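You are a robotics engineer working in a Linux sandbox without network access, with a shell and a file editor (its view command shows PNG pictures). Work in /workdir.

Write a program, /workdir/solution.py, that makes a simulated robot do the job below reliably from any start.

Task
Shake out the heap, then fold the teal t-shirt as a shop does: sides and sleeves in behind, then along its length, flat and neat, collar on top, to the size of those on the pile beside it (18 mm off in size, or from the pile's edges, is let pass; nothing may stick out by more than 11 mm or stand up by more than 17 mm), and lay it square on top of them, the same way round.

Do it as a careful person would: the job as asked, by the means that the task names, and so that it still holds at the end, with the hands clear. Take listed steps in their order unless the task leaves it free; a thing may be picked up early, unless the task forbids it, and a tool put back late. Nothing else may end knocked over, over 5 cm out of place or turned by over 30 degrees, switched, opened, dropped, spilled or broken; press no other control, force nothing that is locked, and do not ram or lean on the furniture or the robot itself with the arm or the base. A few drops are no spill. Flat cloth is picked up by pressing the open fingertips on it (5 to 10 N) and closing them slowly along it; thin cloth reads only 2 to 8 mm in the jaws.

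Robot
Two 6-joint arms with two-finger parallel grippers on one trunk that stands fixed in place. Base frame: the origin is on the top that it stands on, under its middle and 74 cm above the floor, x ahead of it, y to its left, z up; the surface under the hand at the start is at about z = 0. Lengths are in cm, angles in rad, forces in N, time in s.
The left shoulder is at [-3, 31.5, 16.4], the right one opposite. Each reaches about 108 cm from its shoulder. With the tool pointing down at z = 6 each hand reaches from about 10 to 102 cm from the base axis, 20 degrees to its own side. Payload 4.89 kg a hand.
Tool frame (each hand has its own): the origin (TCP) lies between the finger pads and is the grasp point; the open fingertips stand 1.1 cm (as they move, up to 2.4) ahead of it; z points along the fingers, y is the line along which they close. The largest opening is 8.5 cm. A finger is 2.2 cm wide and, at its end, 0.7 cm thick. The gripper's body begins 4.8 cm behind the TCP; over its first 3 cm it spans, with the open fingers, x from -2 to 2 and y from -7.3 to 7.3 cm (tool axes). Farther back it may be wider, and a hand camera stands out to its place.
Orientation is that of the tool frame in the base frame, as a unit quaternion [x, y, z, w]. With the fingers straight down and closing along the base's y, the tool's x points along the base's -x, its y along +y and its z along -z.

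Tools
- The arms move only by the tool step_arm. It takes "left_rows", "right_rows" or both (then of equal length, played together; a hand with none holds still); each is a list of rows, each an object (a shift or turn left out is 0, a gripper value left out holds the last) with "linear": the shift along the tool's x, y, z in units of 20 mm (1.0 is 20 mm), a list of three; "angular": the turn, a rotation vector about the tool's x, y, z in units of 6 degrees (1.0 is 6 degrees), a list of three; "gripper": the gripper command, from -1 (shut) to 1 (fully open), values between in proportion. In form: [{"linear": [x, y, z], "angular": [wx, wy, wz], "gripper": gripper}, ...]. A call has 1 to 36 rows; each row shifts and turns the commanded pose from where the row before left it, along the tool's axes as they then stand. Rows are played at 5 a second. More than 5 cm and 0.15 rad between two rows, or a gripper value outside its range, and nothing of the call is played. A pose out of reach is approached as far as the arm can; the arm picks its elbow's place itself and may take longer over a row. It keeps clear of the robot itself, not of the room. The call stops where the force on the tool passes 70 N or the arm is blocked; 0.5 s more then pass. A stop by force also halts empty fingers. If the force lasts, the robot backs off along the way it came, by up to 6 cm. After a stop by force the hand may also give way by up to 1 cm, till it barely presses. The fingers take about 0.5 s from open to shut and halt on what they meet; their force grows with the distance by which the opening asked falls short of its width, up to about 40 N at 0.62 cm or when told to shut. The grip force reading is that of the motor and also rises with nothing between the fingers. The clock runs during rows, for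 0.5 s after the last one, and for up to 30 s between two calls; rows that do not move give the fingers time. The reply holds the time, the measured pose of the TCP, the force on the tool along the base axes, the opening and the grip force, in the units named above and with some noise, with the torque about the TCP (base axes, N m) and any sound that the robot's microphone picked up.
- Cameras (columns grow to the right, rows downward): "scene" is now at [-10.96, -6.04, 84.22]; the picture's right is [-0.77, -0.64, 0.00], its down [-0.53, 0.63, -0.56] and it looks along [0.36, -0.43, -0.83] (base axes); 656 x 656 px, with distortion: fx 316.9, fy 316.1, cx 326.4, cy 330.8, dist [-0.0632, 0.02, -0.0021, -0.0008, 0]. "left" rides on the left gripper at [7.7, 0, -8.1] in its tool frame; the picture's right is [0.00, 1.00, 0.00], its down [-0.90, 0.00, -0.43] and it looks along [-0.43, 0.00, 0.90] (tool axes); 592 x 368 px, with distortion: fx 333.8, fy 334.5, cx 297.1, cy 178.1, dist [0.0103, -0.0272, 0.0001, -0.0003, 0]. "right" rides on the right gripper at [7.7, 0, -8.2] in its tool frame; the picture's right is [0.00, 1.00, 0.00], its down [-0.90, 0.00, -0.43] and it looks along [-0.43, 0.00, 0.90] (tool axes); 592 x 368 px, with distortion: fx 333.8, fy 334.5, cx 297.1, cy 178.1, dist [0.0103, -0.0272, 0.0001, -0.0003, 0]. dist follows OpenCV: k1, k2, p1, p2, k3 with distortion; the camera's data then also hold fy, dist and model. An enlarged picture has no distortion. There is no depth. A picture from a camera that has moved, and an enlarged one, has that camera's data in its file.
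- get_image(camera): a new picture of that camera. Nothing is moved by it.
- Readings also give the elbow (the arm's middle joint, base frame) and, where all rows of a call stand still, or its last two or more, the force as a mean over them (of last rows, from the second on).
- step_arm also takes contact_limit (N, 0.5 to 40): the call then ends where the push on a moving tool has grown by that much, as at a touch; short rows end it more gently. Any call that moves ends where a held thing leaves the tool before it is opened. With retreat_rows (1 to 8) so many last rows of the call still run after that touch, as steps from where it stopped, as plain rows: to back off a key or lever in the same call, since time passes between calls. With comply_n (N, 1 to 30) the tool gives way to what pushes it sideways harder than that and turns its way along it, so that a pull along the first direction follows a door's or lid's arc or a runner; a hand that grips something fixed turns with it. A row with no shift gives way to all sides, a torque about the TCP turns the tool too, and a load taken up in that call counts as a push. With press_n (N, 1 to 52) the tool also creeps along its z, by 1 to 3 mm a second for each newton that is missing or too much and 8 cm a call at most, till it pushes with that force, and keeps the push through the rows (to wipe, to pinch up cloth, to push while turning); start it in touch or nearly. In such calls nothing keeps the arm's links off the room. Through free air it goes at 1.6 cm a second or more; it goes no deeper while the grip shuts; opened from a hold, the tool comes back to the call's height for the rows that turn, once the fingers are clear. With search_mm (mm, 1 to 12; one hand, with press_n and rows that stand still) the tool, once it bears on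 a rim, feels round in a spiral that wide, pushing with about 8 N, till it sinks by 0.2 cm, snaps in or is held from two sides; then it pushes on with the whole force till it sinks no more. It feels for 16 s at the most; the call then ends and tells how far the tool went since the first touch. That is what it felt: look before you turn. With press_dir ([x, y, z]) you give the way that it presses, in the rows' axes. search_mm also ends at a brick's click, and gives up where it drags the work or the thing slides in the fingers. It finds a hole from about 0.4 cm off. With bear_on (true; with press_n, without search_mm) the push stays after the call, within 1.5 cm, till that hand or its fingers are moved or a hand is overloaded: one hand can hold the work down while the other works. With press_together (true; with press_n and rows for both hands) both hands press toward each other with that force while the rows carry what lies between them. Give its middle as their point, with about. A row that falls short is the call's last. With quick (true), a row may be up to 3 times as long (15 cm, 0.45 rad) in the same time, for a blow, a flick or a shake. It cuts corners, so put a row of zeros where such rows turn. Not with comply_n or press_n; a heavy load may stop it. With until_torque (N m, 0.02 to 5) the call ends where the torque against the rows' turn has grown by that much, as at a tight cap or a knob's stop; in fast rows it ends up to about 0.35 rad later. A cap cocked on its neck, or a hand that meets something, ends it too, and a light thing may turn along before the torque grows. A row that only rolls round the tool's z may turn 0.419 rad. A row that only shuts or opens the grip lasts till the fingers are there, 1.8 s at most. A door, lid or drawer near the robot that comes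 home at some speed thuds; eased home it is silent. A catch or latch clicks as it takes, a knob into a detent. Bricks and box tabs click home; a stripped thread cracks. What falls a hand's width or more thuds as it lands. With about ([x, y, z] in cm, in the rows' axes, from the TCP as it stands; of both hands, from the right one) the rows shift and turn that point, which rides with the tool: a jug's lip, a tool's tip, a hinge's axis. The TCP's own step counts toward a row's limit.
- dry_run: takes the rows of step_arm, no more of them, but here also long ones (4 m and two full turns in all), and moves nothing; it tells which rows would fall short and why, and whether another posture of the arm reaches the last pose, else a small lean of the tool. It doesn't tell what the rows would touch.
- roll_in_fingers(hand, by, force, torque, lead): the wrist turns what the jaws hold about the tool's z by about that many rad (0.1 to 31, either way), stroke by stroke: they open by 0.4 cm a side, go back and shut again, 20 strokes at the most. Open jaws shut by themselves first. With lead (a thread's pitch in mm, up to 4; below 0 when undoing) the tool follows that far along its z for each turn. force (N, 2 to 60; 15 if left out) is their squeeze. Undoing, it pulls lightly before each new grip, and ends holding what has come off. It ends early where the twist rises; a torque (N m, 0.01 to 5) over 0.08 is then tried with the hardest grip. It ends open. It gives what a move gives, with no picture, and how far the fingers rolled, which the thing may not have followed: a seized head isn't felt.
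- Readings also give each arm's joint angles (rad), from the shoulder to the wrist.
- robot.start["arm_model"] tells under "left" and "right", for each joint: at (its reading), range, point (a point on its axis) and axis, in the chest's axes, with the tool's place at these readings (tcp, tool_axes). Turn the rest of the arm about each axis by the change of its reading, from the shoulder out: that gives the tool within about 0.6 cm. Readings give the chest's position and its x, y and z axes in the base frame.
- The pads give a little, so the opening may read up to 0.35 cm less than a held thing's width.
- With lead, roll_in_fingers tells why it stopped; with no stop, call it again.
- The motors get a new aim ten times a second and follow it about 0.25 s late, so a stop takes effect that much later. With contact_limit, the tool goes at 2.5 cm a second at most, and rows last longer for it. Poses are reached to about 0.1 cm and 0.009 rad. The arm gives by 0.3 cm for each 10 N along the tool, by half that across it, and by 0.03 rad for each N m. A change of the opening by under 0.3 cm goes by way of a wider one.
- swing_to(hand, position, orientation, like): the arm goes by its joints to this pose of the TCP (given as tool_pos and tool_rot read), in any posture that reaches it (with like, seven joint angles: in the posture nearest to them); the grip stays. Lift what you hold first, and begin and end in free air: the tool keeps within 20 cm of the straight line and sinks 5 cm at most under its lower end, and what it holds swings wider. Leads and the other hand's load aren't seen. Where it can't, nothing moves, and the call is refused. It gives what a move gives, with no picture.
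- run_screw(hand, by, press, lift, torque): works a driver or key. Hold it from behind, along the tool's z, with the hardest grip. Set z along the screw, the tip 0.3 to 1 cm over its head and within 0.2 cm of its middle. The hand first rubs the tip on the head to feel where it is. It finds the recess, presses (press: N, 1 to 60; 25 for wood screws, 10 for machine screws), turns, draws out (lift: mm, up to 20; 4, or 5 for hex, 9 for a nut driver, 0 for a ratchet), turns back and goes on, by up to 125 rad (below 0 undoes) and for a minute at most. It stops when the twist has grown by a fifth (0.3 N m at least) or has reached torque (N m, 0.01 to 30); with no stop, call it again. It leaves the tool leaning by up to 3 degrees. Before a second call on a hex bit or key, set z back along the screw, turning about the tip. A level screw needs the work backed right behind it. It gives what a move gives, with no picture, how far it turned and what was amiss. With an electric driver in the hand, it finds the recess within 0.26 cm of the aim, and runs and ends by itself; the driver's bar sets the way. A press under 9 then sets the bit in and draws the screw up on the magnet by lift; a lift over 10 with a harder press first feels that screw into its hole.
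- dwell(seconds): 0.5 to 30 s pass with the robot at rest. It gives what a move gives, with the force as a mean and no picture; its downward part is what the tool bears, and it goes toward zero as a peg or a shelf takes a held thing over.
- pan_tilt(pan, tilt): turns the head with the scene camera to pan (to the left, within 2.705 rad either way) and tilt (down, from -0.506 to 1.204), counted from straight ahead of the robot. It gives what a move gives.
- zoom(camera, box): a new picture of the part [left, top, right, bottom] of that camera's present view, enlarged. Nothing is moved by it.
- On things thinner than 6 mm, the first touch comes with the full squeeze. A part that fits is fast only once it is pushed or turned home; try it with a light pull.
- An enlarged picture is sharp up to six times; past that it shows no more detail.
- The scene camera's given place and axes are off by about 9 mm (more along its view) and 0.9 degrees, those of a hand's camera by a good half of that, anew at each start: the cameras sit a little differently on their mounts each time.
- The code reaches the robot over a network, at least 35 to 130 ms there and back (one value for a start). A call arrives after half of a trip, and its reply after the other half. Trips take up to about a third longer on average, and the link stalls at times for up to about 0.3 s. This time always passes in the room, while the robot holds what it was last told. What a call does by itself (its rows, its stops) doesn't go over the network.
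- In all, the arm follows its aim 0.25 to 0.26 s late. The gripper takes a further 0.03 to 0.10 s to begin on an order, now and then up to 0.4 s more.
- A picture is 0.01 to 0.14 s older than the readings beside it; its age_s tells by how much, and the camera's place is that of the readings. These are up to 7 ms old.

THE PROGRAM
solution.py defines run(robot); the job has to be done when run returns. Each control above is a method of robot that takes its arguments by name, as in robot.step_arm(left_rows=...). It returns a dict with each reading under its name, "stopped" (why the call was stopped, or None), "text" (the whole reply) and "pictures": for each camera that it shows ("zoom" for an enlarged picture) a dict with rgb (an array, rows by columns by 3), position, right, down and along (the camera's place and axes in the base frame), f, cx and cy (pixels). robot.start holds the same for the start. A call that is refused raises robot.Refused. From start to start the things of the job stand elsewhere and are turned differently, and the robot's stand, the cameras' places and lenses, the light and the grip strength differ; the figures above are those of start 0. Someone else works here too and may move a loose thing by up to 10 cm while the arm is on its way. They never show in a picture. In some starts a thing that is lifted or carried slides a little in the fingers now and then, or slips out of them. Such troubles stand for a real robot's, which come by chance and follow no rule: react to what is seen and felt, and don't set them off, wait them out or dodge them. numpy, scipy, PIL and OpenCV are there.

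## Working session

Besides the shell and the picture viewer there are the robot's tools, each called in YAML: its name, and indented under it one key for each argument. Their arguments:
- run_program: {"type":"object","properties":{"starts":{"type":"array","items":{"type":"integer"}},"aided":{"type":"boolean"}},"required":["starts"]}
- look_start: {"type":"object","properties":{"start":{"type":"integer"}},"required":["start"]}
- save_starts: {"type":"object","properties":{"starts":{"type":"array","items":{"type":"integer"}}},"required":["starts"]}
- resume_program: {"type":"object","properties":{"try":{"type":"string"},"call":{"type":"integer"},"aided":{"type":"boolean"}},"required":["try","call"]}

Start 0 reads:
time_s: 0.0
left_tool_pos: [38.68, -3.68, 35.57]
left_tool_rot: [0.0, 1.0, 0.0, 0.0]
left_force: [0.4, -0.2, -0.8]
left_wrist_torque: [0.02, -0.01, -0.01]
left_opening: 8.51
left_grip_force: 0.0
left_joint angles: [0.709, 0.126, 0.0, 1.414, 1.541, 1.571, 0.709]
left_elbow: [9.4, 37.94, 58.3]
right_tool_pos: [43.38, -58.62, 37.09]
right_tool_rot: [0.0, 1.0, -0.001, 0.0]
right_force: [0.5, 0.3, -0.5]
right_wrist_torque: [0.0, 0.0, 0.03]
right_opening: 8.51
right_grip_force: 0.0
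right_joint angles: [-0.752, -0.248, 0.0, 1.724, 1.478, 1.573, -0.752]
right_elbow: [-1.23, -34.44, 57.73]
chest position: [0.01, -0.01, 16.41]
chest axes: [[1.0, 0.0, 0.0], [0.0, 1.0, 0.0], [0.0, 0.0, 1.0]]
head pan, tilt: [-0.876, 0.972]
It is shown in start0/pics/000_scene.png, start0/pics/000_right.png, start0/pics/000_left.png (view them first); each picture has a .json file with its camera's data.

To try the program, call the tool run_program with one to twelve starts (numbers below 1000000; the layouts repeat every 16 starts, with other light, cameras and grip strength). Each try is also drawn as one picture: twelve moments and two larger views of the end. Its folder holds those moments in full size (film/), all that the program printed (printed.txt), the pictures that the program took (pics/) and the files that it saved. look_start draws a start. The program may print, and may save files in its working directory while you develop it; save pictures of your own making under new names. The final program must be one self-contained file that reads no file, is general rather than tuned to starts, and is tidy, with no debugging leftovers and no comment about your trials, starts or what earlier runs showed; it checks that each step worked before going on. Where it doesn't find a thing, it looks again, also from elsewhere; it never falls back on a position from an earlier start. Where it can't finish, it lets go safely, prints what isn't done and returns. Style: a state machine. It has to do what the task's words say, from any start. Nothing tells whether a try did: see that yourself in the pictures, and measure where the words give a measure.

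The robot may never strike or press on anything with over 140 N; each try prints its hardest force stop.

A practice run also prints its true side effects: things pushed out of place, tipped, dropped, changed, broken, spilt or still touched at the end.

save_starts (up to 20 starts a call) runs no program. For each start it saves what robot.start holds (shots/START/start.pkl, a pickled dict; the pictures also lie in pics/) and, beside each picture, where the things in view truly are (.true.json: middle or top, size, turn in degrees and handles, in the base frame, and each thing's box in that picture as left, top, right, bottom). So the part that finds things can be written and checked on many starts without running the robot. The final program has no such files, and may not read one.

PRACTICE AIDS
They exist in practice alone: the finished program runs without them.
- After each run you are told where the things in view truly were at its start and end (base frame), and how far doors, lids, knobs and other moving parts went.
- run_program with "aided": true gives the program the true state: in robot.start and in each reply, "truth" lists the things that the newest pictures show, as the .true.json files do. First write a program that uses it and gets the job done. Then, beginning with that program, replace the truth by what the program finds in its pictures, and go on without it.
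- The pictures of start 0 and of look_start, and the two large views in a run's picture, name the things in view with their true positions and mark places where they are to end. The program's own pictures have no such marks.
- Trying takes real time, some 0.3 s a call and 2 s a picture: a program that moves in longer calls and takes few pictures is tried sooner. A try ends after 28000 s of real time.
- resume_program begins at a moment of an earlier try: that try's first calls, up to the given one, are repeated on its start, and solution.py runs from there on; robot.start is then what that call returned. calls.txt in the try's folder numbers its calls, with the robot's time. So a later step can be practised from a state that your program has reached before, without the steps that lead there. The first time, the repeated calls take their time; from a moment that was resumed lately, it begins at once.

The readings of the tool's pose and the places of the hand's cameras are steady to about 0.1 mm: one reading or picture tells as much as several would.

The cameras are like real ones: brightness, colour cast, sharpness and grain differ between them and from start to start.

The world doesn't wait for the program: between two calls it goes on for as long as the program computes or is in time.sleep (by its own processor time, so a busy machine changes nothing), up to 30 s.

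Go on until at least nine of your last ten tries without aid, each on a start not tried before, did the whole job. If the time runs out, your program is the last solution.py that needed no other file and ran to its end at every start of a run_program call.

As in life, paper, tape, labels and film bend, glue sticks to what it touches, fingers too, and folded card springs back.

```bash
cd /workdir; ls -laR . | head -50; cat start0/pics/*.json; nproc; free -g; python3 -c "import sys, numpy, scipy, cv2, PIL; print(sys.version, numpy.__version__, scipy.__version__, cv2.__version__, PIL.__version__)"; pip list 2>/dev/null
```

```text
.:
total 16
drwxr-xr-x  4 agent agent 4096 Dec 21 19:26 .
drwxr-xr-x 22 root  root  4096 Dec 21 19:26 ..
drwxr-xr-x  2 agent agent 4096 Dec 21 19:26 pics
drwxr-xr-x  3 agent agent 4096 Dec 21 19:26 start0

./pics:
total 8
drwxr-xr-x 2 agent agent 4096 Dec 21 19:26 .
drwxr-xr-x 4 agent agent 4096 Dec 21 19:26 ..

./start0:
total 12
drwxr-xr-x 3 agent agent 4096 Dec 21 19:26 .
drwxr-xr-x 4 agent agent 4096 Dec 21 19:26 ..
drwxr-xr-x 2 agent agent 4096 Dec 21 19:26 pics

./start0/pics:
total 924
drwxr-xr-x 2 agent agent   4096 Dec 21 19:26 .
drwxr-xr-x 3 agent agent   4096 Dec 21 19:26 ..
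-rw-r--r-- 1 agent agent    269 Jan  1  1970 000_left.json
-rw-r--r-- 1 agent agent 222570 Jan  1  1970 000_left.png
-rw-r--r-- 1 agent agent    271 Jan  1  1970 000_right.json
-rw-r--r-- 1 agent agent 226307 Jan  1  1970 000_right.png
-rw-r--r-- 1 agent agent    272 Jan  1  1970 000_scene.json
-rw-r--r-- 1 agent agent 468267 Jan  1  1970 000_scene.png
{"position": [30.96, -3.76, 43.66], "right": [0.0, 1.0, -0.0003], "down": [0.9029, 0.0002, 0.4298], "along": [0.4298, -0.0003, -0.9029], "f": 333.8, "cx": 297.1, "cy": 178.1, "fy": 334.5, "dist": [0.0103, -0.0272, 0.0001, -0.0003, 0], "model": "radial", "age_s": 0.035}{"position": [35.7, -58.5, 45.22], "right": [-0.001, 1.0, -0.0017], "down": [0.9031, 0.0016, 0.4295], "along": [0.4295, -0.0011, -0.9031], "f": 333.8, "cx": 297.1, "cy": 178.1, "fy": 334.5, "dist": [0.0103, -0.0272, 0.0001, -0.0003, 0], "model": "radial", "age_s": 0.026}{"position": [-10.96, -6.04, 84.22], "right": [-0.7678, -0.6407, 0.0], "down": [-0.5291, 0.634, -0.564], "along": [0.3614, -0.433, -0.8258], "f": 316.9, "cx": 326.4, "cy": 330.8, "fy": 316.1, "dist": [-0.0632, 0.02, -0.0021, -0.0008, 0], "model": "radial", "age_s": 0.043}2
               total        used        free      shared  buff/cache   available
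Mem:               3           0           3           0           0           3
Swap:              0           0           0
3.13.15 (main, Aug  5 2026, 12:25:43) [GCC 15.3.0] 2.3.5 1.16.1 4.12.0 12.3.0
```

View /workdir/start0/pics/000_scene.png

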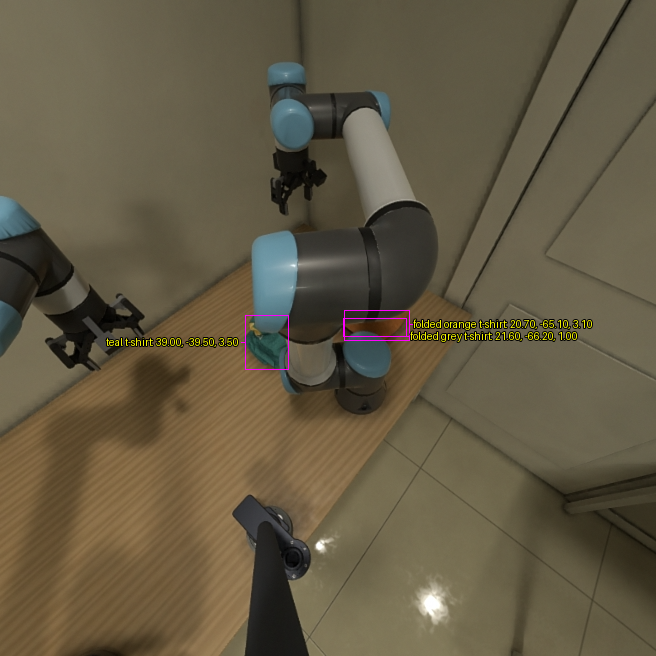

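View /workdir/start0/pics/000_right.png

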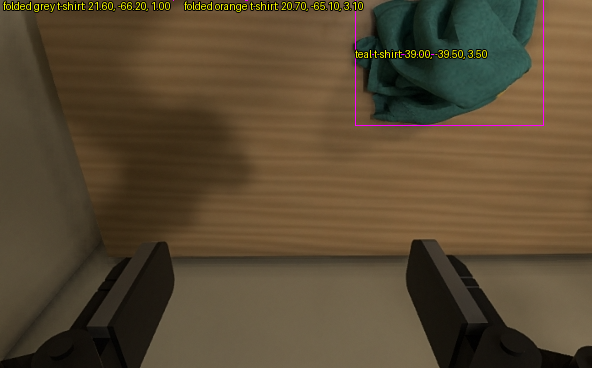

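View /workdir/start0/pics/000_left.png

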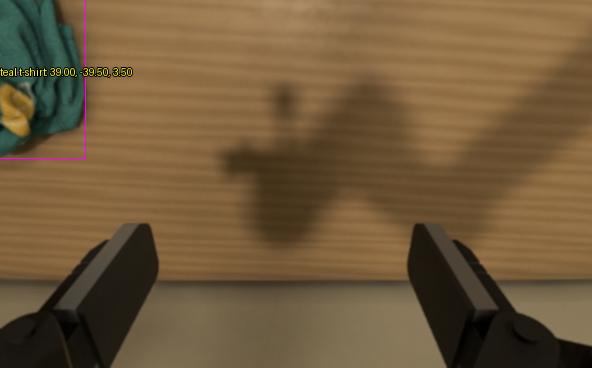

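save_starts:
  starts: [0,1,2,3,4,5,6,7,8,9,10,11,12,13,14,15]

```text
shots/0: start.pkl, pics/000_scene.true.json, pics/000_right.true.json, pics/000_left.true.json
shots/1: start.pkl, pics/000_scene.true.json, pics/000_right.true.json, pics/000_left.true.json
shots/2: start.pkl, pics/000_scene.true.json, pics/000_right.true.json, pics/000_left.true.json
shots/3: start.pkl, pics/000_scene.true.json, pics/000_right.true.json, pics/000_left.true.json
shots/4: start.pkl, pics/000_scene.true.json, pics/000_right.true.json, pics/000_left.true.json
shots/5: start.pkl, pics/000_scene.true.json, pics/000_right.true.json, pics/000_left.true.json
shots/6: start.pkl, pics/000_scene.true.json, pics/000_right.true.json, pics/000_left.true.json
shots/7: start.pkl, pics/000_scene.true.json, pics/000_right.true.json, pics/000_left.true.json
shots/8: start.pkl, pics/000_scene.true.json, pics/000_right.true.json, pics/000_left.true.json
shots/9: start.pkl, pics/000_scene.true.json, pics/000_right.true.json, pics/000_left.true.json
shots/10: start.pkl, pics/000_scene.true.json, pics/000_right.true.json, pics/000_left.true.json
shots/11: start.pkl, pics/000_scene.true.json, pics/000_right.true.json, pics/000_left.true.json
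shots/12: start.pkl, pics/000_scene.true.json, pics/000_right.true.json, pics/000_left.true.json
shots/13: start.pkl, pics/000_scene.true.json, pics/000_right.true.json, pics/000_left.true.json
shots/14: start.pkl, pics/000_scene.true.json, pics/000_right.true.json, pics/000_left.true.json
shots/15: start.pkl, pics/000_scene.true.json, pics/000_right.true.json, pics/000_left.true.json
```

look_start:
  start: 1

```text
time_s: 0.0
left_tool_pos: [38.75, -2.93, 35.91]
left_tool_rot: [0.0, 1.0, 0.0, 0.0]
left_force: [-0.4, -0.1, 0.0]
left_wrist_torque: [-0.01, 0.0, -0.01]
left_opening: 8.52
left_grip_force: 0.1
left_joint angles: [0.698, 0.112, 0.0, 1.421, 1.534, 1.571, 0.698]
left_elbow: [9.15, 38.44, 58.73]
right_tool_pos: [38.19, -54.32, 27.56]
right_tool_rot: [-0.001, 1.0, -0.002, 0.0]
right_force: [-0.2, 0.2, -0.2]
right_wrist_torque: [-0.03, -0.01, 0.03]
right_opening: 8.52
right_grip_force: 0.2
right_joint angles: [-0.763, -0.421, 0.0, 2.079, 1.662, 1.573, -0.764]
right_elbow: [-6.14, -29.37, 55.05]
chest position: [0.01, -0.01, 16.4]
chest axes: [[1.0, 0.0, 0.0], [0.0, 1.0, 0.0], [0.0, 0.0, 1.0]]
head pan, tilt: [-0.855, 0.906]
pictures: runs/002_start1/pics/000_scene.png, runs/002_start1/pics/000_right.png, runs/002_start1/pics/000_left.png
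```

```bash
cd /workdir; cat shots/0/pics/000_scene.true.json; echo; python3 -c "
import pickle, json, numpy as np
np.set_printoptions(precision=3, suppress=True)
s=pickle.load(open('shots/0/start.pkl','rb'))
for k,v in s.items():
    if k=='pictures':
        for c,p in v.items(): print(c,{a:(b if a!='rgb' else b.shape) for a,b in p.items()})
    else: print(k,':',v)
for i in range(16):
    s=pickle.load(open(f'shots/{i}/start.pkl','rb'))
    print(i, s['left_tool_pos'], s['right_tool_pos'], s['pictures']['scene']['position'], s['head pan, tilt'], s['chest position'])
    seen={}
    for c in ['scene','left','right']:
        t=json.load(open(f'shots/{i}/pics/000_{c}.true.json'))
        for o in (t if isinstance(t,list) else t.get('things',t)):
            seen[o['name']]=o
    for o in seen.values(): print('    ',{k:v for k,v in o.items() if k!='box'})
"

```

```text
{"time_s": 0.0, "things": [{"name": "teal t-shirt", "centre": [39.0, -39.5, 3.5], "corners": [[44.1, -31.7, 1.0], [29.3, -31.2, 0.4], [34.8, -49.0, 0.6], [48.3, -47.3, 0.7]], "top_z": 12.8, "box": [245, 315, 288, 369]}, {"name": "folded orange t-shirt", "centre": [20.7, -65.1, 3.1], "size": [21.5, 24.4, 2.1], "yaw": -93.0, "tilt": 0, "foot_top_z": [2.1, 4.1], "box": [344, 310, 409, 340]}, {"name": "folded grey t-shirt", "centre": [21.6, -66.2, 1.0], "size": [21.5, 24.4, 2.1], "yaw": -95.0, "tilt": 0, "foot_top_z": [-0.2, 2.2], "box": [343, 318, 406, 336]}]}
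stopped : None
text : time_s: 0.0
left_tool_pos: [38.68, -3.68, 35.57]
left_tool_rot: [0.0, 1.0, 0.0, 0.0]
left_force: [0.4, -0.2, -0.8]
left_wrist_torque: [0.02, -0.01, -0.01]
left_opening: 8.51
left_grip_force: 0.0
left_joint angles: [0.709, 0.126, 0.0, 1.414, 1.541, 1.571, 0.709]
left_elbow: [9.4, 37.94, 58.3]
right_tool_pos: [43.38, -58.62, 37.09]
right_tool_rot: [0.0, 1.0, -0.001, 0.0]
right_force: [0.5, 0.3, -0.5]
right_wrist_torque: [0.0, 0.0, 0.03]
right_opening: 8.51
right_grip_force: 0.0
right_joint angles: [-0.752, -0.248, 0.0, 1.724, 1.478, 1.573, -0.752]
right_elbow: [-1.23, -34.44, 57.73]
chest position: [0.01, -0.01, 16.41]
chest axes: [[1.0, 0.0, 0.0], [0.0, 1.0, 0.0], [0.0, 0.0, 1.0]]
head pan, tilt: [-0.876, 0.972]
time_s : 0.0
left_tool_pos : [38.68, -3.68, 35.57]
left_tool_rot : [0.0, 1.0, 0.0, 0.0]
left_force : [0.4, -0.2, -0.8]
left_wrist_torque : [0.02, -0.01, -0.01]
left_opening : 8.51
left_grip_force : 0.0
left_joint angles : [0.709, 0.126, 0.0, 1.414, 1.541, 1.571, 0.709]
left_elbow : [9.4, 37.94, 58.3]
right_tool_pos : [43.38, -58.62, 37.09]
right_tool_rot : [0.0, 1.0, -0.001, 0.0]
right_force : [0.5, 0.3, -0.5]
right_wrist_torque : [0.0, 0.0, 0.03]
right_opening : 8.51
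right_grip_force : 0.0
right_joint angles : [-0.752, -0.248, 0.0, 1.724, 1.478, 1.573, -0.752]
right_elbow : [-1.23, -34.44, 57.73]
chest position : [0.01, -0.01, 16.41]
chest axes : [[1.0, 0.0, 0.0], [0.0, 1.0, 0.0], [0.0, 0.0, 1.0]]
head pan, tilt : [-0.876, 0.972]
scene {'position': array([-10.96,  -6.04,  84.22]), 'right': array([-0.768, -0.641,  0.   ]), 'down': array([-0.529,  0.634, -0.564]), 'along': array([ 0.361, -0.433, -0.826]), 'f': 316.9, 'cx': 326.4, 'cy': 330.8, 'fy': 316.1, 'dist': array([-0.063,  0.02 , -0.002, -0.001,  0.   ]), 'model': 'radial', 'age_s': 0.043, 'rgb': (656, 656, 3)}
right {'position': array([ 35.7 , -58.5 ,  45.22]), 'right': array([-0.001,  1.   , -0.002]), 'down': array([0.903, 0.002, 0.429]), 'along': array([ 0.429, -0.001, -0.903]), 'f': 333.8, 'cx': 297.1, 'cy': 178.1, 'fy': 334.5, 'dist': array([ 0.01 , -0.027,  0.   , -0.   ,  0.   ]), 'model': 'radial', 'age_s': 0.026, 'rgb': (368, 592, 3)}
left {'position': array([30.96, -3.76, 43.66]), 'right': array([ 0.,  1., -0.]), 'down': array([0.903, 0.   , 0.43 ]), 'along': array([ 0.43 , -0.   , -0.903]), 'f': 333.8, 'cx': 297.1, 'cy': 178.1, 'fy': 334.5, 'dist': array([ 0.01 , -0.027,  0.   , -0.   ,  0.   ]), 'model': 'radial', 'age_s': 0.035, 'rgb': (368, 592, 3)}
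arm_model : {'left': {'at': [0.70895, 0.12636, 0.0, 1.41354, 1.54043, 1.5708, 0.70895], 'range': [[-2.96706, 2.96706], [-1.65806, 1.95477], [0.0, 0.0], [0.03491, 2.86234], [-1.15192, 4.76475], [-2.96706, 2.96706], [-3.05433, 3.05433]], 'point': [[6.0, 42.0, 0.0], [-2.99, 31.53, 0.0], [-2.99, 31.53, 0.0], [9.61, 37.98, 42.16], [39.35, 12.47, 43.37], [31.08, 2.83, 43.37], [38.67, -3.68, 33.38]], 'axis': [[0.0, 0.0, -1.0], [0.6511, 0.759, 0.0], [0.0, 0.0, 0.0], [0.6511, 0.759, 0.0], [-0.6511, -0.759, 0.0], [0.759, -0.6511, 0.0005], [-0.0004, 0.0003, 1.0]], 'slides': [False, False, False, False, False, False, False], 'tcp': [38.68, -3.69, 19.17], 'tool_axes': [[-1.0, 0.0001, -0.0004], [0.0001, 1.0, -0.0003], [0.0004, -0.0003, -1.0]]}, 'right': {'at': [-0.75136, -0.24714, 0.0, 1.72439, 1.47864, 1.57167, -0.75224], 'range': [[-2.96706, 2.96706], [-1.65806, 1.95477], [0.0, 0.0], [0.03491, 2.86234], [-1.15192, 4.76475], [-2.96706, 2.96706], [-3.05433, 3.05433]], 'point': [[6.0, -42.0, 0.0], [15.42, -31.92, 0.0], [15.42, -31.92, 0.0], [-1.12, -34.39, 41.21], [27.4, -61.04, 44.87], [36.07, -51.76, 44.87], [43.38, -58.6, 34.89]], 'axis': [[0.0, 0.0, 1.0], [0.6827, 0.7307, 0.0], [0.0, 0.0, 0.0], [0.6827, 0.7307, 0.0], [-0.6827, -0.7307, 0.0], [-0.7307, 0.6827, -0.0014], [0.0004, -0.0016, -1.0]], 'slides': [False, False, False, False, False, False, False], 'tcp': [43.39, -58.62, 20.68], 'tool_axes': [[-1.0, -0.0008, -0.0004], [-0.0008, 1.0, -0.0016], [0.0004, -0.0016, -1.0]]}}
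0 [38.68, -3.68, 35.57] [43.38, -58.62, 37.09] [-10.96  -6.04  84.22] [-0.876, 0.972] [0.01, -0.01, 16.41]
     {'name': 'teal t-shirt', 'centre': [39.0, -39.5, 3.5], 'corners': [[44.1, -31.7, 1.0], [29.3, -31.2, 0.4], [34.8, -49.0, 0.6], [48.3, -47.3, 0.7]], 'top_z': 12.8}
     {'name': 'folded orange t-shirt', 'centre': [20.7, -65.1, 3.1], 'size': [21.5, 24.4, 2.1], 'yaw': -93.0, 'tilt': 0, 'foot_top_z': [2.1, 4.1]}
     {'name': 'folded grey t-shirt', 'centre': [21.6, -66.2, 1.0], 'size': [21.5, 24.4, 2.1], 'yaw': -95.0, 'tilt': 0, 'foot_top_z': [-0.2, 2.2]}
1 [38.75, -2.93, 35.91] [38.19, -54.32, 27.56] [-10.55  -6.26  84.75] [-0.855, 0.906] [0.01, -0.01, 16.4]
     {'name': 'teal t-shirt', 'centre': [31.0, -33.6, 3.5], 'corners': [[35.9, -25.6, 1.0], [21.1, -25.5, 0.4], [27.0, -43.2, 0.6], [40.5, -41.1, 0.7]], 'top_z': 12.8}
     {'name': 'folded orange t-shirt', 'centre': [19.2, -62.9, 3.1], 'size': [21.5, 24.4, 2.1], 'yaw': -81.0, 'tilt': 0, 'foot_top_z': [2.1, 4.1]}
     {'name': 'folded grey t-shirt', 'centre': [20.6, -62.9, 1.0], 'size': [21.5, 24.4, 2.1], 'yaw': -84.0, 'tilt': 0, 'foot_top_z': [-0.2, 2.2]}
2 [38.73, -2.87, 34.35] [40.5, -48.67, 34.86] [-9.02 -4.89 85.04] [-0.611, 0.873] [-0.01, -0.02, 16.38]
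     {'name': 'teal t-shirt', 'centre': [36.0, -33.5, 3.5], 'corners': [[40.5, -25.3, 1.0], [25.7, -26.0, 0.4], [32.6, -43.3, 0.6], [45.9, -40.6, 0.7]], 'top_z': 12.7}
     {'name': 'folded orange t-shirt', 'centre': [17.8, -66.0, 3.1], 'size': [21.5, 24.4, 2.1], 'yaw': -76.0, 'tilt': 0, 'foot_top_z': [2.1, 4.1]}
     {'name': 'folded grey t-shirt', 'centre': [19.2, -65.8, 1.0], 'size': [21.5, 24.4, 2.1], 'yaw': -79.0, 'tilt': 0, 'foot_top_z': [-0.2, 2.2]}
3 [38.49, -5.21, 35.02] [39.36, -55.55, 33.25] [-9.46 -3.83 83.91] [-0.531, 1.011] [-0.0, -0.01, 16.39]
     {'name': 'teal t-shirt', 'centre': [33.9, -27.8, 3.5], 'corners': [[36.7, -18.9, 1.0], [22.4, -22.4, 0.4], [32.4, -38.1, 0.6], [44.9, -32.8, 0.7]], 'top_z': 12.8}
     {'name': 'folded orange t-shirt', 'centre': [23.4, -63.7, 3.1], 'size': [21.5, 24.4, 2.1], 'yaw': -96.0, 'tilt': 0, 'foot_top_z': [2.1, 4.1]}
     {'name': 'folded grey t-shirt', 'centre': [24.3, -65.1, 1.0], 'size': [21.5, 24.4, 2.1], 'yaw': -98.0, 'tilt': 0, 'foot_top_z': [-0.2, 2.2]}
4 [38.48, -5.32, 32.81] [39.6, -46.95, 27.45] [-10.89  -5.56  83.88] [-0.827, 1.016] [-0.0, 0.01, 16.4]
     {'name': 'teal t-shirt', 'centre': [32.7, -47.1, 3.5], 'corners': [[36.2, -38.5, 1.0], [21.6, -40.8, 0.4], [30.4, -57.3, 0.6], [43.3, -52.9, 0.7]], 'top_z': 12.8}
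5 [38.44, -5.58, 35.69] [51.3, -28.2, 27.2] [-9.81 -3.8  83.62] [-0.552, 1.052] [-0.02, 0.0, 16.4]
     {'name': 'teal t-shirt', 'centre': [32.1, -26.9, 3.5], 'corners': [[35.7, -18.2, 1.0], [21.1, -20.3, 0.4], [33.5, -38.0, 0.3], [42.5, -32.9, 0.7]], 'top_z': 12.8}
6 [38.69, -3.45, 37.5] [36.63, -50.47, 29.47] [-9.61 -4.32 84.06] [-0.593, 0.991] [0.02, -0.02, 16.4]
     {'name': 'teal t-shirt', 'centre': [29.1, -25.7, 3.5], 'corners': [[35.4, -18.8, 1.0], [20.9, -15.8, 0.4], [23.3, -34.4, 0.6], [36.9, -34.9, 0.7]], 'top_z': 12.8}
     {'name': 'folded orange t-shirt', 'centre': [13.1, -64.0, 3.1], 'size': [21.5, 24.4, 2.1], 'yaw': -88.0, 'tilt': 0, 'foot_top_z': [2.1, 4.1]}
7 [55.92, -4.45, 33.24] [45.48, -58.89, 32.62] [-8.13 -4.27 85.66] [-0.497, 0.799] [-0.0, 0.01, 16.41]
     {'name': 'teal t-shirt', 'centre': [38.6, -37.8, 3.5], 'corners': [[43.3, -29.7, 1.0], [28.5, -29.9, 0.4], [34.8, -47.5, 0.6], [48.2, -45.1, 0.7]], 'top_z': 12.8}
     {'name': 'folded orange t-shirt', 'centre': [15.5, -68.5, 3.1], 'size': [21.5, 24.4, 2.1], 'yaw': -74.0, 'tilt': 0, 'foot_top_z': [2.1, 4.1]}
     {'name': 'folded grey t-shirt', 'centre': [16.8, -68.3, 1.0], 'size': [21.5, 24.4, 2.1], 'yaw': -77.0, 'tilt': 0, 'foot_top_z': [-0.2, 2.2]}
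8 [38.56, -4.91, 30.49] [43.79, -67.38, 28.66] [-8.8  -4.33 84.86] [-0.541, 0.892] [-0.0, -0.0, 16.4]
     {'name': 'teal t-shirt', 'centre': [36.7, -42.7, 3.5], 'corners': [[40.5, -34.2, 1.0], [25.8, -35.9, 0.4], [33.9, -52.7, 0.6], [47.0, -48.9, 0.7]], 'top_z': 12.8}
     {'name': 'folded orange t-shirt', 'centre': [12.2, -65.8, 3.1], 'size': [21.5, 24.4, 2.1], 'yaw': -107.0, 'tilt': 0, 'foot_top_z': [2.1, 4.1]}
     {'name': 'folded grey t-shirt', 'centre': [12.9, -67.0, 1.0], 'size': [21.5, 24.4, 2.1], 'yaw': -109.0, 'tilt': 0, 'foot_top_z': [-0.2, 2.2]}
9 [47.19, -5.17, 29.91] [43.53, -55.2, 29.17] [-9.26 -3.44 83.91] [-0.473, 1.012] [0.0, 0.01, 16.4]
     {'name': 'teal t-shirt', 'centre': [33.8, -27.5, 3.5], 'corners': [[34.7, -18.2, 1.0], [21.4, -24.6, 0.4], [34.4, -37.9, 0.6], [45.6, -30.2, 0.7]], 'top_z': 12.7}
     {'name': 'folded orange t-shirt', 'centre': [22.6, -64.8, 3.1], 'size': [21.5, 24.4, 2.1], 'yaw': -85.0, 'tilt': 0, 'foot_top_z': [2.1, 4.1]}
     {'name': 'folded grey t-shirt', 'centre': [24.0, -65.1, 1.0], 'size': [21.5, 24.4, 2.1], 'yaw': -87.0, 'tilt': 0, 'foot_top_z': [-0.2, 2.2]}
10 [54.91, 11.57, 30.74] [51.32, -28.2, 27.18] [-8.71 -1.31 83.75] [-0.178, 1.033] [0.0, 0.02, 16.41]
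     {'name': 'teal t-shirt', 'centre': [26.3, 2.7, 3.5], 'corners': [[32.6, 9.6, 1.0], [18.0, 12.5, 0.4], [20.5, -6.0, 0.6], [34.1, -6.5, 0.7]], 'top_z': 12.8}
11 [53.78, 16.01, 32.56] [49.16, -27.01, 31.81] [-9.36 -1.82 83.26] [-0.267, 1.101] [0.02, 0.02, 16.4]
     {'name': 'teal t-shirt', 'centre': [26.0, -0.3, 3.5], 'corners': [[32.6, 6.3, 1.0], [18.3, 9.9, 0.4], [19.8, -8.7, 0.6], [33.4, -9.8, 0.7]], 'top_z': 12.8}
12 [56.11, -1.06, 34.79] [38.36, -55.36, 29.77] [-10.5   -6.5   85.02] [-0.867, 0.874] [0.01, 0.02, 16.39]
     {'name': 'teal t-shirt', 'centre': [37.2, -46.7, 3.5], 'corners': [[43.5, -39.9, 1.0], [29.0, -36.8, 0.4], [31.4, -55.3, 0.6], [44.9, -55.9, 0.7]], 'top_z': 12.7}
     {'name': 'folded orange t-shirt', 'centre': [11.4, -75.8, 3.1], 'size': [21.5, 24.4, 2.1], 'yaw': -94.0, 'tilt': 0, 'foot_top_z': [2.1, 4.1]}
13 [46.64, -8.97, 31.62] [65.36, -28.21, 27.19] [-8.16 -4.05 85.47] [-0.476, 0.822] [-0.0, 0.0, 16.41]
     {'name': 'teal t-shirt', 'centre': [37.4, -28.4, 3.5], 'corners': [[39.6, -19.3, 1.0], [25.5, -23.8, 0.4], [36.5, -38.8, 0.6], [48.7, -32.7, 0.7]], 'top_z': 12.7}
14 [46.8, -7.97, 36.51] [36.91, -47.15, 36.41] [-10.64  -5.3   83.88] [-0.78, 1.016] [0.0, 0.02, 16.4]
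     {'name': 'teal t-shirt', 'centre': [28.1, -35.8, 3.5], 'corners': [[31.7, -27.3, 1.0], [17.1, -29.3, 0.4], [25.5, -45.9, 0.6], [38.5, -41.9, 0.7]], 'top_z': 12.8}
15 [38.53, -4.9, 37.52] [35.67, -47.84, 29.59] [-10.28  -4.53  83.65] [-0.668, 1.047] [-0.01, 0.01, 16.4]
     {'name': 'teal t-shirt', 'centre': [27.3, -37.7, 3.5], 'corners': [[33.6, -30.9, 1.0], [19.1, -27.8, 0.4], [21.5, -46.3, 0.6], [35.1, -46.9, 0.7]], 'top_z': 12.8}
     {'name': 'folded orange t-shirt', 'centre': [18.5, -72.3, 3.1], 'size': [21.5, 24.4, 2.1], 'yaw': -89.0, 'tilt': 0, 'foot_top_z': [2.1, 4.1]}
     {'name': 'folded grey t-shirt', 'centre': [19.4, -73.0, 1.0], 'size': [21.5, 24.4, 2.1], 'yaw': -91.0, 'tilt': 0, 'foot_top_z': [-0.2, 2.2]}
```

```bash
cd /workdir; python3 -c "
import cv2, numpy as np
ims=[cv2.resize(cv2.imread(f'shots/{i}/pics/000_scene.png'),(492,492)) for i in range(16)]
for i,im in enumerate(ims): cv2.putText(im,str(i),(5,25),0,0.9,(0,255,255),2)
cv2.imwrite('pics/all_scene.png',np.vstack([np.hstack(ims[r*4:r*4+4]) for r in range(4)]))
"

```

```text
(no output)
```

View /workdir/pics/all_scene.png

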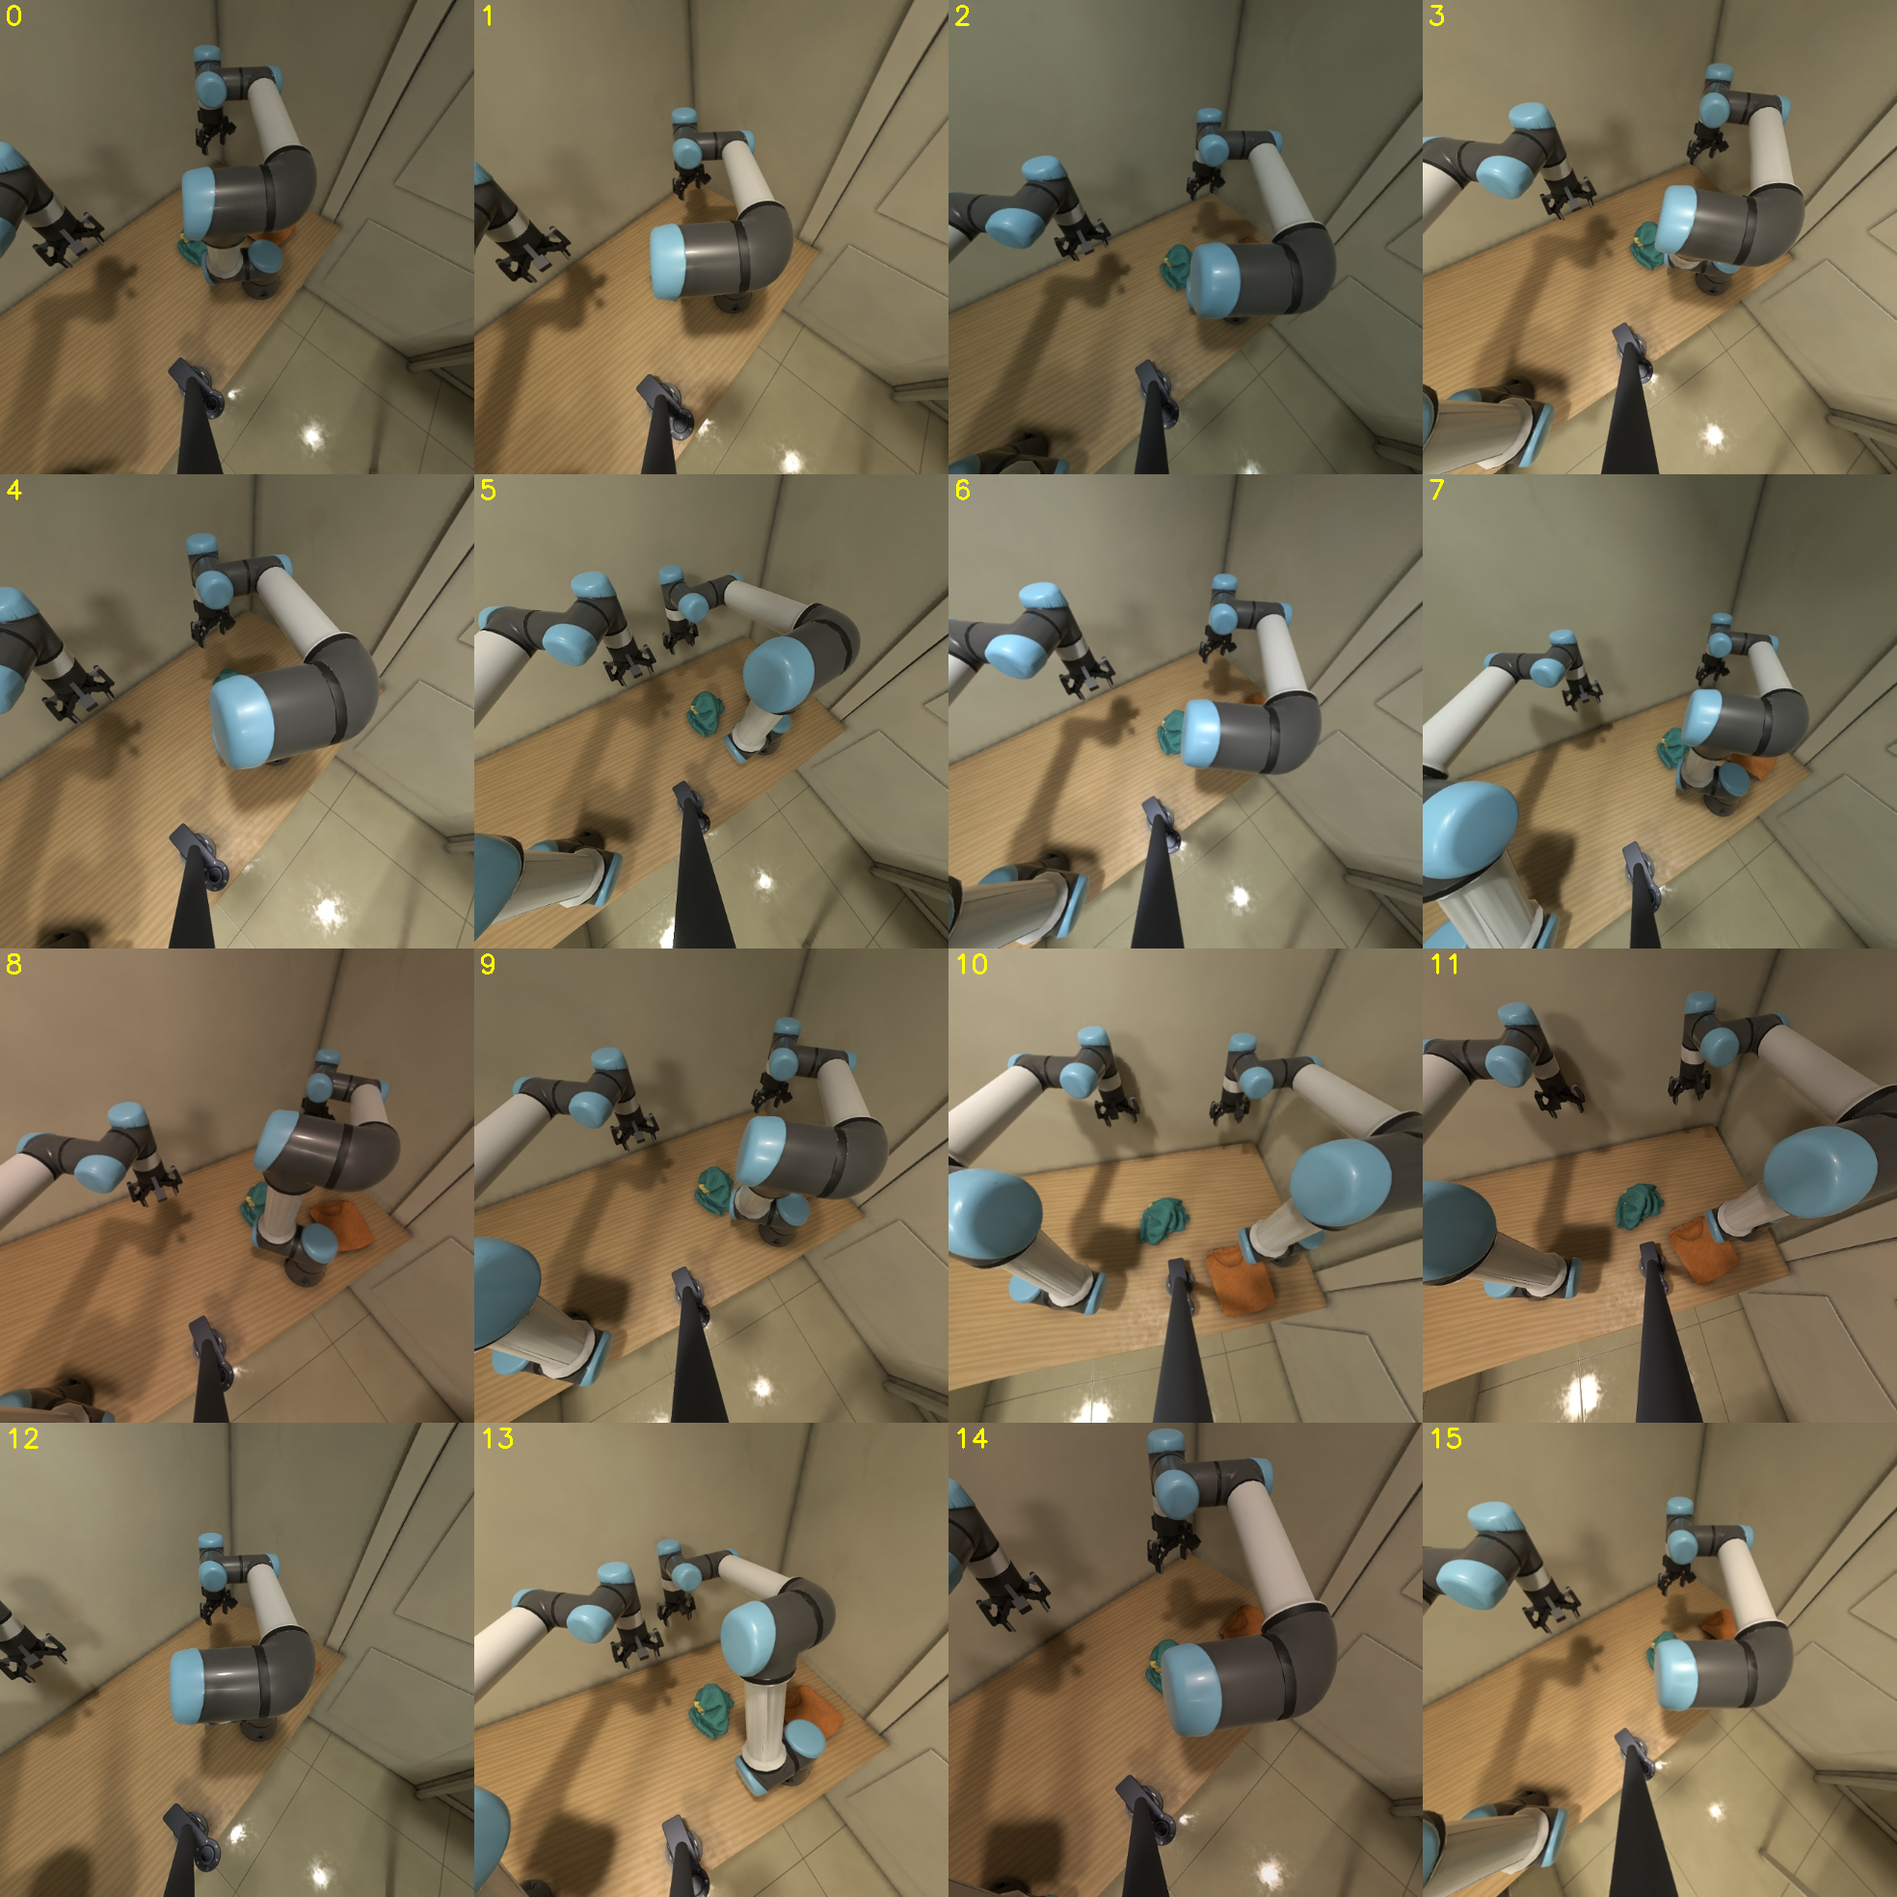

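```bash
mkdir -p /workdir/dev && cd /workdir && cat > dev/lib0.py <<'EOF'
import time, pickle, os
import numpy as np, cv2
from scipy.spatial.transform import Rotation as Rot, Slerp
np.set_printoptions(precision=2, suppress=True, linewidth=160)
HANDS=('left','right')
DOWN=np.array([[-1.,0,0],[0,1,0],[0,0,-1]])
def Rz(a): return Rot.from_euler('z',a,degrees=True).as_matrix()
def Ry(a): return Rot.from_euler('y',a,degrees=True).as_matrix()
def Rx(a): return Rot.from_euler('x',a,degrees=True).as_matrix()
def down(yaw=0,pitch=0,roll=0):
    "fingers down, turned by yaw; pitch>0 leans the fingers toward the yaw direction"
    return Rz(yaw)@Ry(-pitch)@Rx(roll)@DOWN
class Bot:
    def __init__(s,robot):
        s.r=robot; s.last=robot.start; s.n=0
    def pos(s,h): return np.array(s.last[h+'_tool_pos'],float)
    def rot(s,h): return Rot.from_quat(s.last[h+'_tool_rot']).as_matrix()
    def call(s,name,**k):
        t=time.time(); o=getattr(s.r,name)(**k)
        if 'left_tool_pos' in o: s.last=o
        if o.get('stopped'): print('STOPPED',name,o['stopped'])
        s.dt=time.time()-t
        return o
    def rows(s,h,poses,grips=None):
        p,R=s.pos(h),s.rot(h); out=[]
        for i,(q,S) in enumerate(poses):
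            row={'linear':(R.T@(q-p)/2).tolist(),'angular':(Rot.from_matrix(R.T@S).as_rotvec()/np.radians(6)).tolist()}
            if grips is not None and grips[i] is not None: row['gripper']=float(grips[i])
            out.append(row); p,R=q,S
        return out
    def play(s,paths,grips=None,**k):
        n=len(next(iter(paths.values())))
        for a in range(0,n,36):
            o=s.call('step_arm',**{h+'_rows':s.rows(h,P[a:a+36],None if not grips or h not in grips else grips[h][a:a+36]) for h,P in paths.items()},**k)
            if o['stopped']: break
        return o
    def go(s,left=None,right=None,step=4.0,turn=0.13,grip=None,hold=0,**k):
        T={}
        for h,t in (('left',left),('right',right)):
            if t is None: continue
            if isinstance(t,tuple): T[h]=(np.array(t[0],float),t[1])
            else: T[h]=(np.array(t,float),s.rot(h))
        n=1
        for h,(q,S) in T.items():
            n=max(n,int(np.ceil(np.linalg.norm(q-s.pos(h))/step)),int(np.ceil(Rot.from_matrix(s.rot(h).T@S).magnitude()/turn)))
        paths={}
        for h,(q,S) in T.items():
            p,R=s.pos(h),s.rot(h); rv=Rot.from_matrix(R.T@S).as_rotvec()
            paths[h]=[(p+(q-p)*u,R@Rot.from_rotvec(rv*u).as_matrix()) for u in list(np.arange(1,n+1)/n)+[1]*hold]
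        g=None if grip is None else {h:[grip]*(n+hold) for h in T}
        return s.play(paths,g,**k)
    def grip(s,hands,vals,**k):
        if isinstance(hands,str): hands=[hands]
        if np.isscalar(vals): vals=[vals]
        return s.call('step_arm',**{h+'_rows':[{'gripper':float(v)} for v in vals] for h in hands},**k)
    def pic(s,cam,name=None,box=None):
        o=s.call('get_image',camera=cam) if box is None else s.call('zoom',camera=cam,box=[int(b) for b in box])
        p=o['pictures']['zoom' if box is not None else cam]
        if name:
            cv2.imwrite(name+'.png',p['rgb'][...,::-1]); pickle.dump({**p,'truth':o.get('truth'),'read':{k:v for k,v in s.last.items() if k not in('pictures','text','arm_model')}},open(name+'.pkl','wb'))
        return p
    def show(s,tag=''):
        o=s.last
        print(tag,'t',o['time_s'],'dt %.1f'%s.dt,*[f"| {h} {o[h+'_tool_pos']} F{o[h+'_force']} op {o[h+'_opening']} g {o[h+'_grip_force']}" for h in HANDS])
def project(p,P):
    P=np.asarray(P,float)-p['position']; z=P@p['along']; x=P@p['right']/z; y=P@p['down']/z
    if p.get('dist') is not None:
        k1,k2,p1,p2,k3=p['dist']; r=x*x+y*y; c=1+k1*r+k2*r*r+k3*r**3
        x,y=x*c+2*p1*x*y+p2*(r+2*x*x),y*c+p1*(r+2*y*y)+2*p2*x*y
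    return np.stack([p['f']*x+p['cx'],p.get('fy',p['f'])*y+p['cy']],-1)
def rays(p,uv):
    uv=np.asarray(uv,float).reshape(-1,1,2)
    K=np.array([[p['f'],0,p['cx']],[0,p.get('fy',p['f']),p['cy']],[0,0,1]])
    d=p.get('dist'); n=cv2.undistortPoints(uv,K,None if d is None else np.array(d,float)).reshape(-1,2)
    return n[:,:1]*p['right']+n[:,1:]*p['down']+p['along']
def onplane(p,uv,z=0):
    d=rays(p,uv); return p['position']+d*((z-p['position'][2])/d[:,2])[:,None]
EOF
cat > dev/e1.py <<'EOF'
def run(robot):
    b=Bot(robot); print(os.getcwd(), os.listdir('.'), os.path.exists('/workdir/dev'))
    print(robot.start.get('truth'))
    o=b.go(left=([35,25,40],down(0,-25)),right=([22,-66,32],down(0,-25))); b.show('a'); print(o['text']); print(o.keys(), o.get('pictures',{}).keys())
    b.pic('right','pile'); b.show('pic')
    b.go(right=([39,-40,30],down(0,-25))); b.show()
    b.pic('right','heap_top')
    b.pic('right','heap_topz',box=[150,30,450,330])
    b.go(right=([40,-75,40],down(0,0))); b.show()
    b.call('pan_tilt',pan=0,tilt=1.1); b.show()
    b.pic('scene','scene0')
    for k,(dx,dy) in enumerate([(-10,10),(0,14)]):
        b.go(left=([39+dx,-39+dy+8,24],down(-90-30*(k==1)+30,15))); b.show()
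        b.pic('left',f'heap_l{k}')
EOF
cat dev/lib0.py dev/e1.py > solution.py
```

```text
(no output)
```

run_program:
  starts: [0]
  aided: true

```text
start 0: the program ran to its end; ended at 15 s after 12 calls; force stops 0; side effects: none; picture: runs/003_start0/film.png
truly, at the start (base frame, cm): teal t-shirt middle [39.0, -39.5, 3.5]; folded orange t-shirt middle [20.7, -65.1, 3.1], turned -93.0 degrees; folded grey t-shirt middle [21.6, -66.2, 1.0], turned -95.0 degrees
truly, at the end (base frame, cm): teal t-shirt middle [39.0, -39.5, 3.5]; folded orange t-shirt middle [20.7, -65.1, 3.1], turned -93.0 degrees; folded grey t-shirt middle [21.6, -66.2, 1.0], turned -95.0 degrees
}, {'name': 'folded grey t-shirt', 'centre': [21.6, -66.2, 1.0], 'size': [21.5, 24.4, 2.1], 'yaw': -95.0, 'tilt': 0, 'foot_top_z': [-0.2, 2.2]}]
a t 2.3 dt 1.9 | left [34.97, 24.87, 40.21] F[-0.1, -0.2, -0.7] op 8.51 g 0.0 | right [21.87, -65.92, 31.77] F[0.2, 0.0, -0.8] op 8.51 g 0.0
time_s: 2.3
left_tool_pos: [34.97, 24.87, 40.21]
left_tool_rot: [0.0, 0.977, -0.003, -0.213]
left_force: [-0.1, -0.2, -0.7]
left_wrist_torque: [0.0, 0.03, 0.0]
left_opening: 8.51
left_grip_force: 0.0
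left_joint angles: [0.091, -0.166, 0.0, 1.531, 0.935, 1.529, 0.08]
left_elbow: [-1.12, 41.92, 58.2]
right_tool_pos: [21.87, -65.92, 31.77]
right_tool_rot: [0.001, 0.977, 0.002, -0.215]
right_force: [0.2, 0.0, -0.8]
right_wrist_torque: [0.02, -0.01, 0.01]
right_opening: 8.51
right_grip_force: 0.0
right_joint angles: [-1.133, -0.391, 0.0, 1.962, 1.374, 1.958, -1.091]
right_elbow: [-0.01, -26.96, 55.72]
left joints allow a turn about the tool's z of: [3.142, -2.967]
right joints allow a turn about the tool's z of: [4.014, -1.92]
chest position: [0.01, -0.01, 16.41]
chest axes: [[1.0, 0.0, 0.0], [0.0, 1.0, 0.0], [0.0, 0.0, 1.0]]
head pan, tilt: [-0.876, 0.972]
dict_keys(['stopped', 'text', 'time_s', 'left_tool_pos', 'left_tool_rot', 'left_force', 'left_wrist_torque', 'left_opening', 'left_grip_force', 'left_joint angles', 'left_elbow', 'right_tool_pos', 'right_tool_rot', 'right_force', 'right_wrist_torque', 'right_opening', 'right_grip_force', 'right_joint angles', 'right_elbow', "left joints allow a turn about the tool's z of", "right joints allow a turn about the tool's z of", 'chest position', 'chest axes', 'head pan, tilt', 'truth', 'pictures']) dict_keys([])
pic t 2.3 dt 1.3 | left [34.97, 24.87, 40.21] F[-0.1, -0.2, -0.7] op 8.51 g 0.0 | right [21.87, -65.92, 31.77] F[0.2, 0.0, -0.8] op 8.51 g 0.0
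 t 4.7 dt 1.5 | left [35.0, 24.84, 40.2] F[0.4, 0.1, -0.7] op 8.51 g 0.0 | right [39.22, -39.92, 29.78] F[-0.7, 0.4, 0.7] op 8.51 g 0.0
 t 7.6 dt 1.9 | left [35.0, 24.84, 40.21] F[-0.6, 0.2, 1.0] op 8.51 g 0.1 | right [39.95, -75.42, 40.14] F[-0.5, 0.3, -0.4] op 8.51 g 0.0
 t 9.3 dt 1.7 | left [35.0, 24.84, 40.2] F[-0.3, -0.5, 0.3] op 8.51 g 0.1 | right [39.95, -75.36, 40.14] F[0.4, 0.4, 0.4] op 8.51 g 0.0
 t 12.8 dt 2.2 | left [28.9, -21.03, 23.73] F[0.1, -1.3, 0.1] op 8.51 g 0.0 | right [39.93, -75.36, 40.14] F[-0.1, -0.1, -0.2] op 8.51 g 0.1
 t 14.6 dt 1.5 | left [39.05, -16.83, 24.01] F[-1.0, -0.3, -0.4] op 8.51 g 0.0 | right [39.94, -75.35, 40.14] F[0.3, -0.9, 0.5] op 8.51 g 0.0
```

```bash
cd /workdir; ls -R runs/003_start0; head -c 600 runs/003_start0/printed.txt; cat runs/003_start0/calls.txt | cut -c1-200
```

```text
runs/003_start0:
calls.txt
film
film.png
heap_l0.pkl
heap_l0.png
heap_l1.pkl
heap_l1.png
heap_top.pkl
heap_top.png
heap_topz.pkl
heap_topz.png
pics
pile.pkl
pile.png
printed.txt
scene0.pkl
scene0.png
solution.py

runs/003_start0/film:
00_0s.png
01_0s.png
02_8s.png
03_8s.png
04_8s.png
05_9s.png
06_9s.png
07_15s.png
08_15s.png
09_15s.png
10_15s.png
11_15s.png

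runs/003_start0/pics:
000_left.json
000_left.png
000_right.json
000_right.png
000_scene.json
000_scene.png
002_right.json
002_right.png
004_right.json
004_right.png
005_zoom.json
005_zoom.png
009_scene.json
009_scene.png
011_left.json
011_left.png
014_left.json
014_left.png
/workdir/runs/003_start0 ['.link', 'solution.py', 'printed.txt', 'pics'] True
[{'name': 'teal t-shirt', 'centre': [39.0, -39.5, 3.5], 'corners': [[44.1, -31.7, 1.0], [29.3, -31.2, 0.4], [34.8, -49.0, 0.6], [48.3, -47.3, 0.7]], 'top_z': 12.8}, {'name': 'folded orange t-shirt', 'centre': [20.7, -65.1, 3.1], 'size': [21.5, 24.4, 2.1], 'yaw': -93.0, 'tilt': 0, 'foot_top_z': [2.1, 4.1]}, {'name': 'folded grey t-shirt', 'centre': [21.6, -66.2, 1.0], 'size': [21.5, 24.4, 2.1], 'yaw': -95.0, 'tilt': 0, 'foot_top_z': [-0.2, 2.2]}]
a t 2.3 dt 1.9 | left [34.97, 24.87, 40.21] F[-0.1, -0.2, -0.7] op 8.51 1 2.3 s step_arm
2 2.4 s get_image
3 4.7 s step_arm
4 4.8 s get_image
5 5.0 s zoom
6 7.6 s step_arm
7 9.3 s pan_tilt
8 9.4 s get_image
9 12.8 s step_arm
10 12.9 s get_image
11 14.6 s step_arm
12 14.7 s get_image
```

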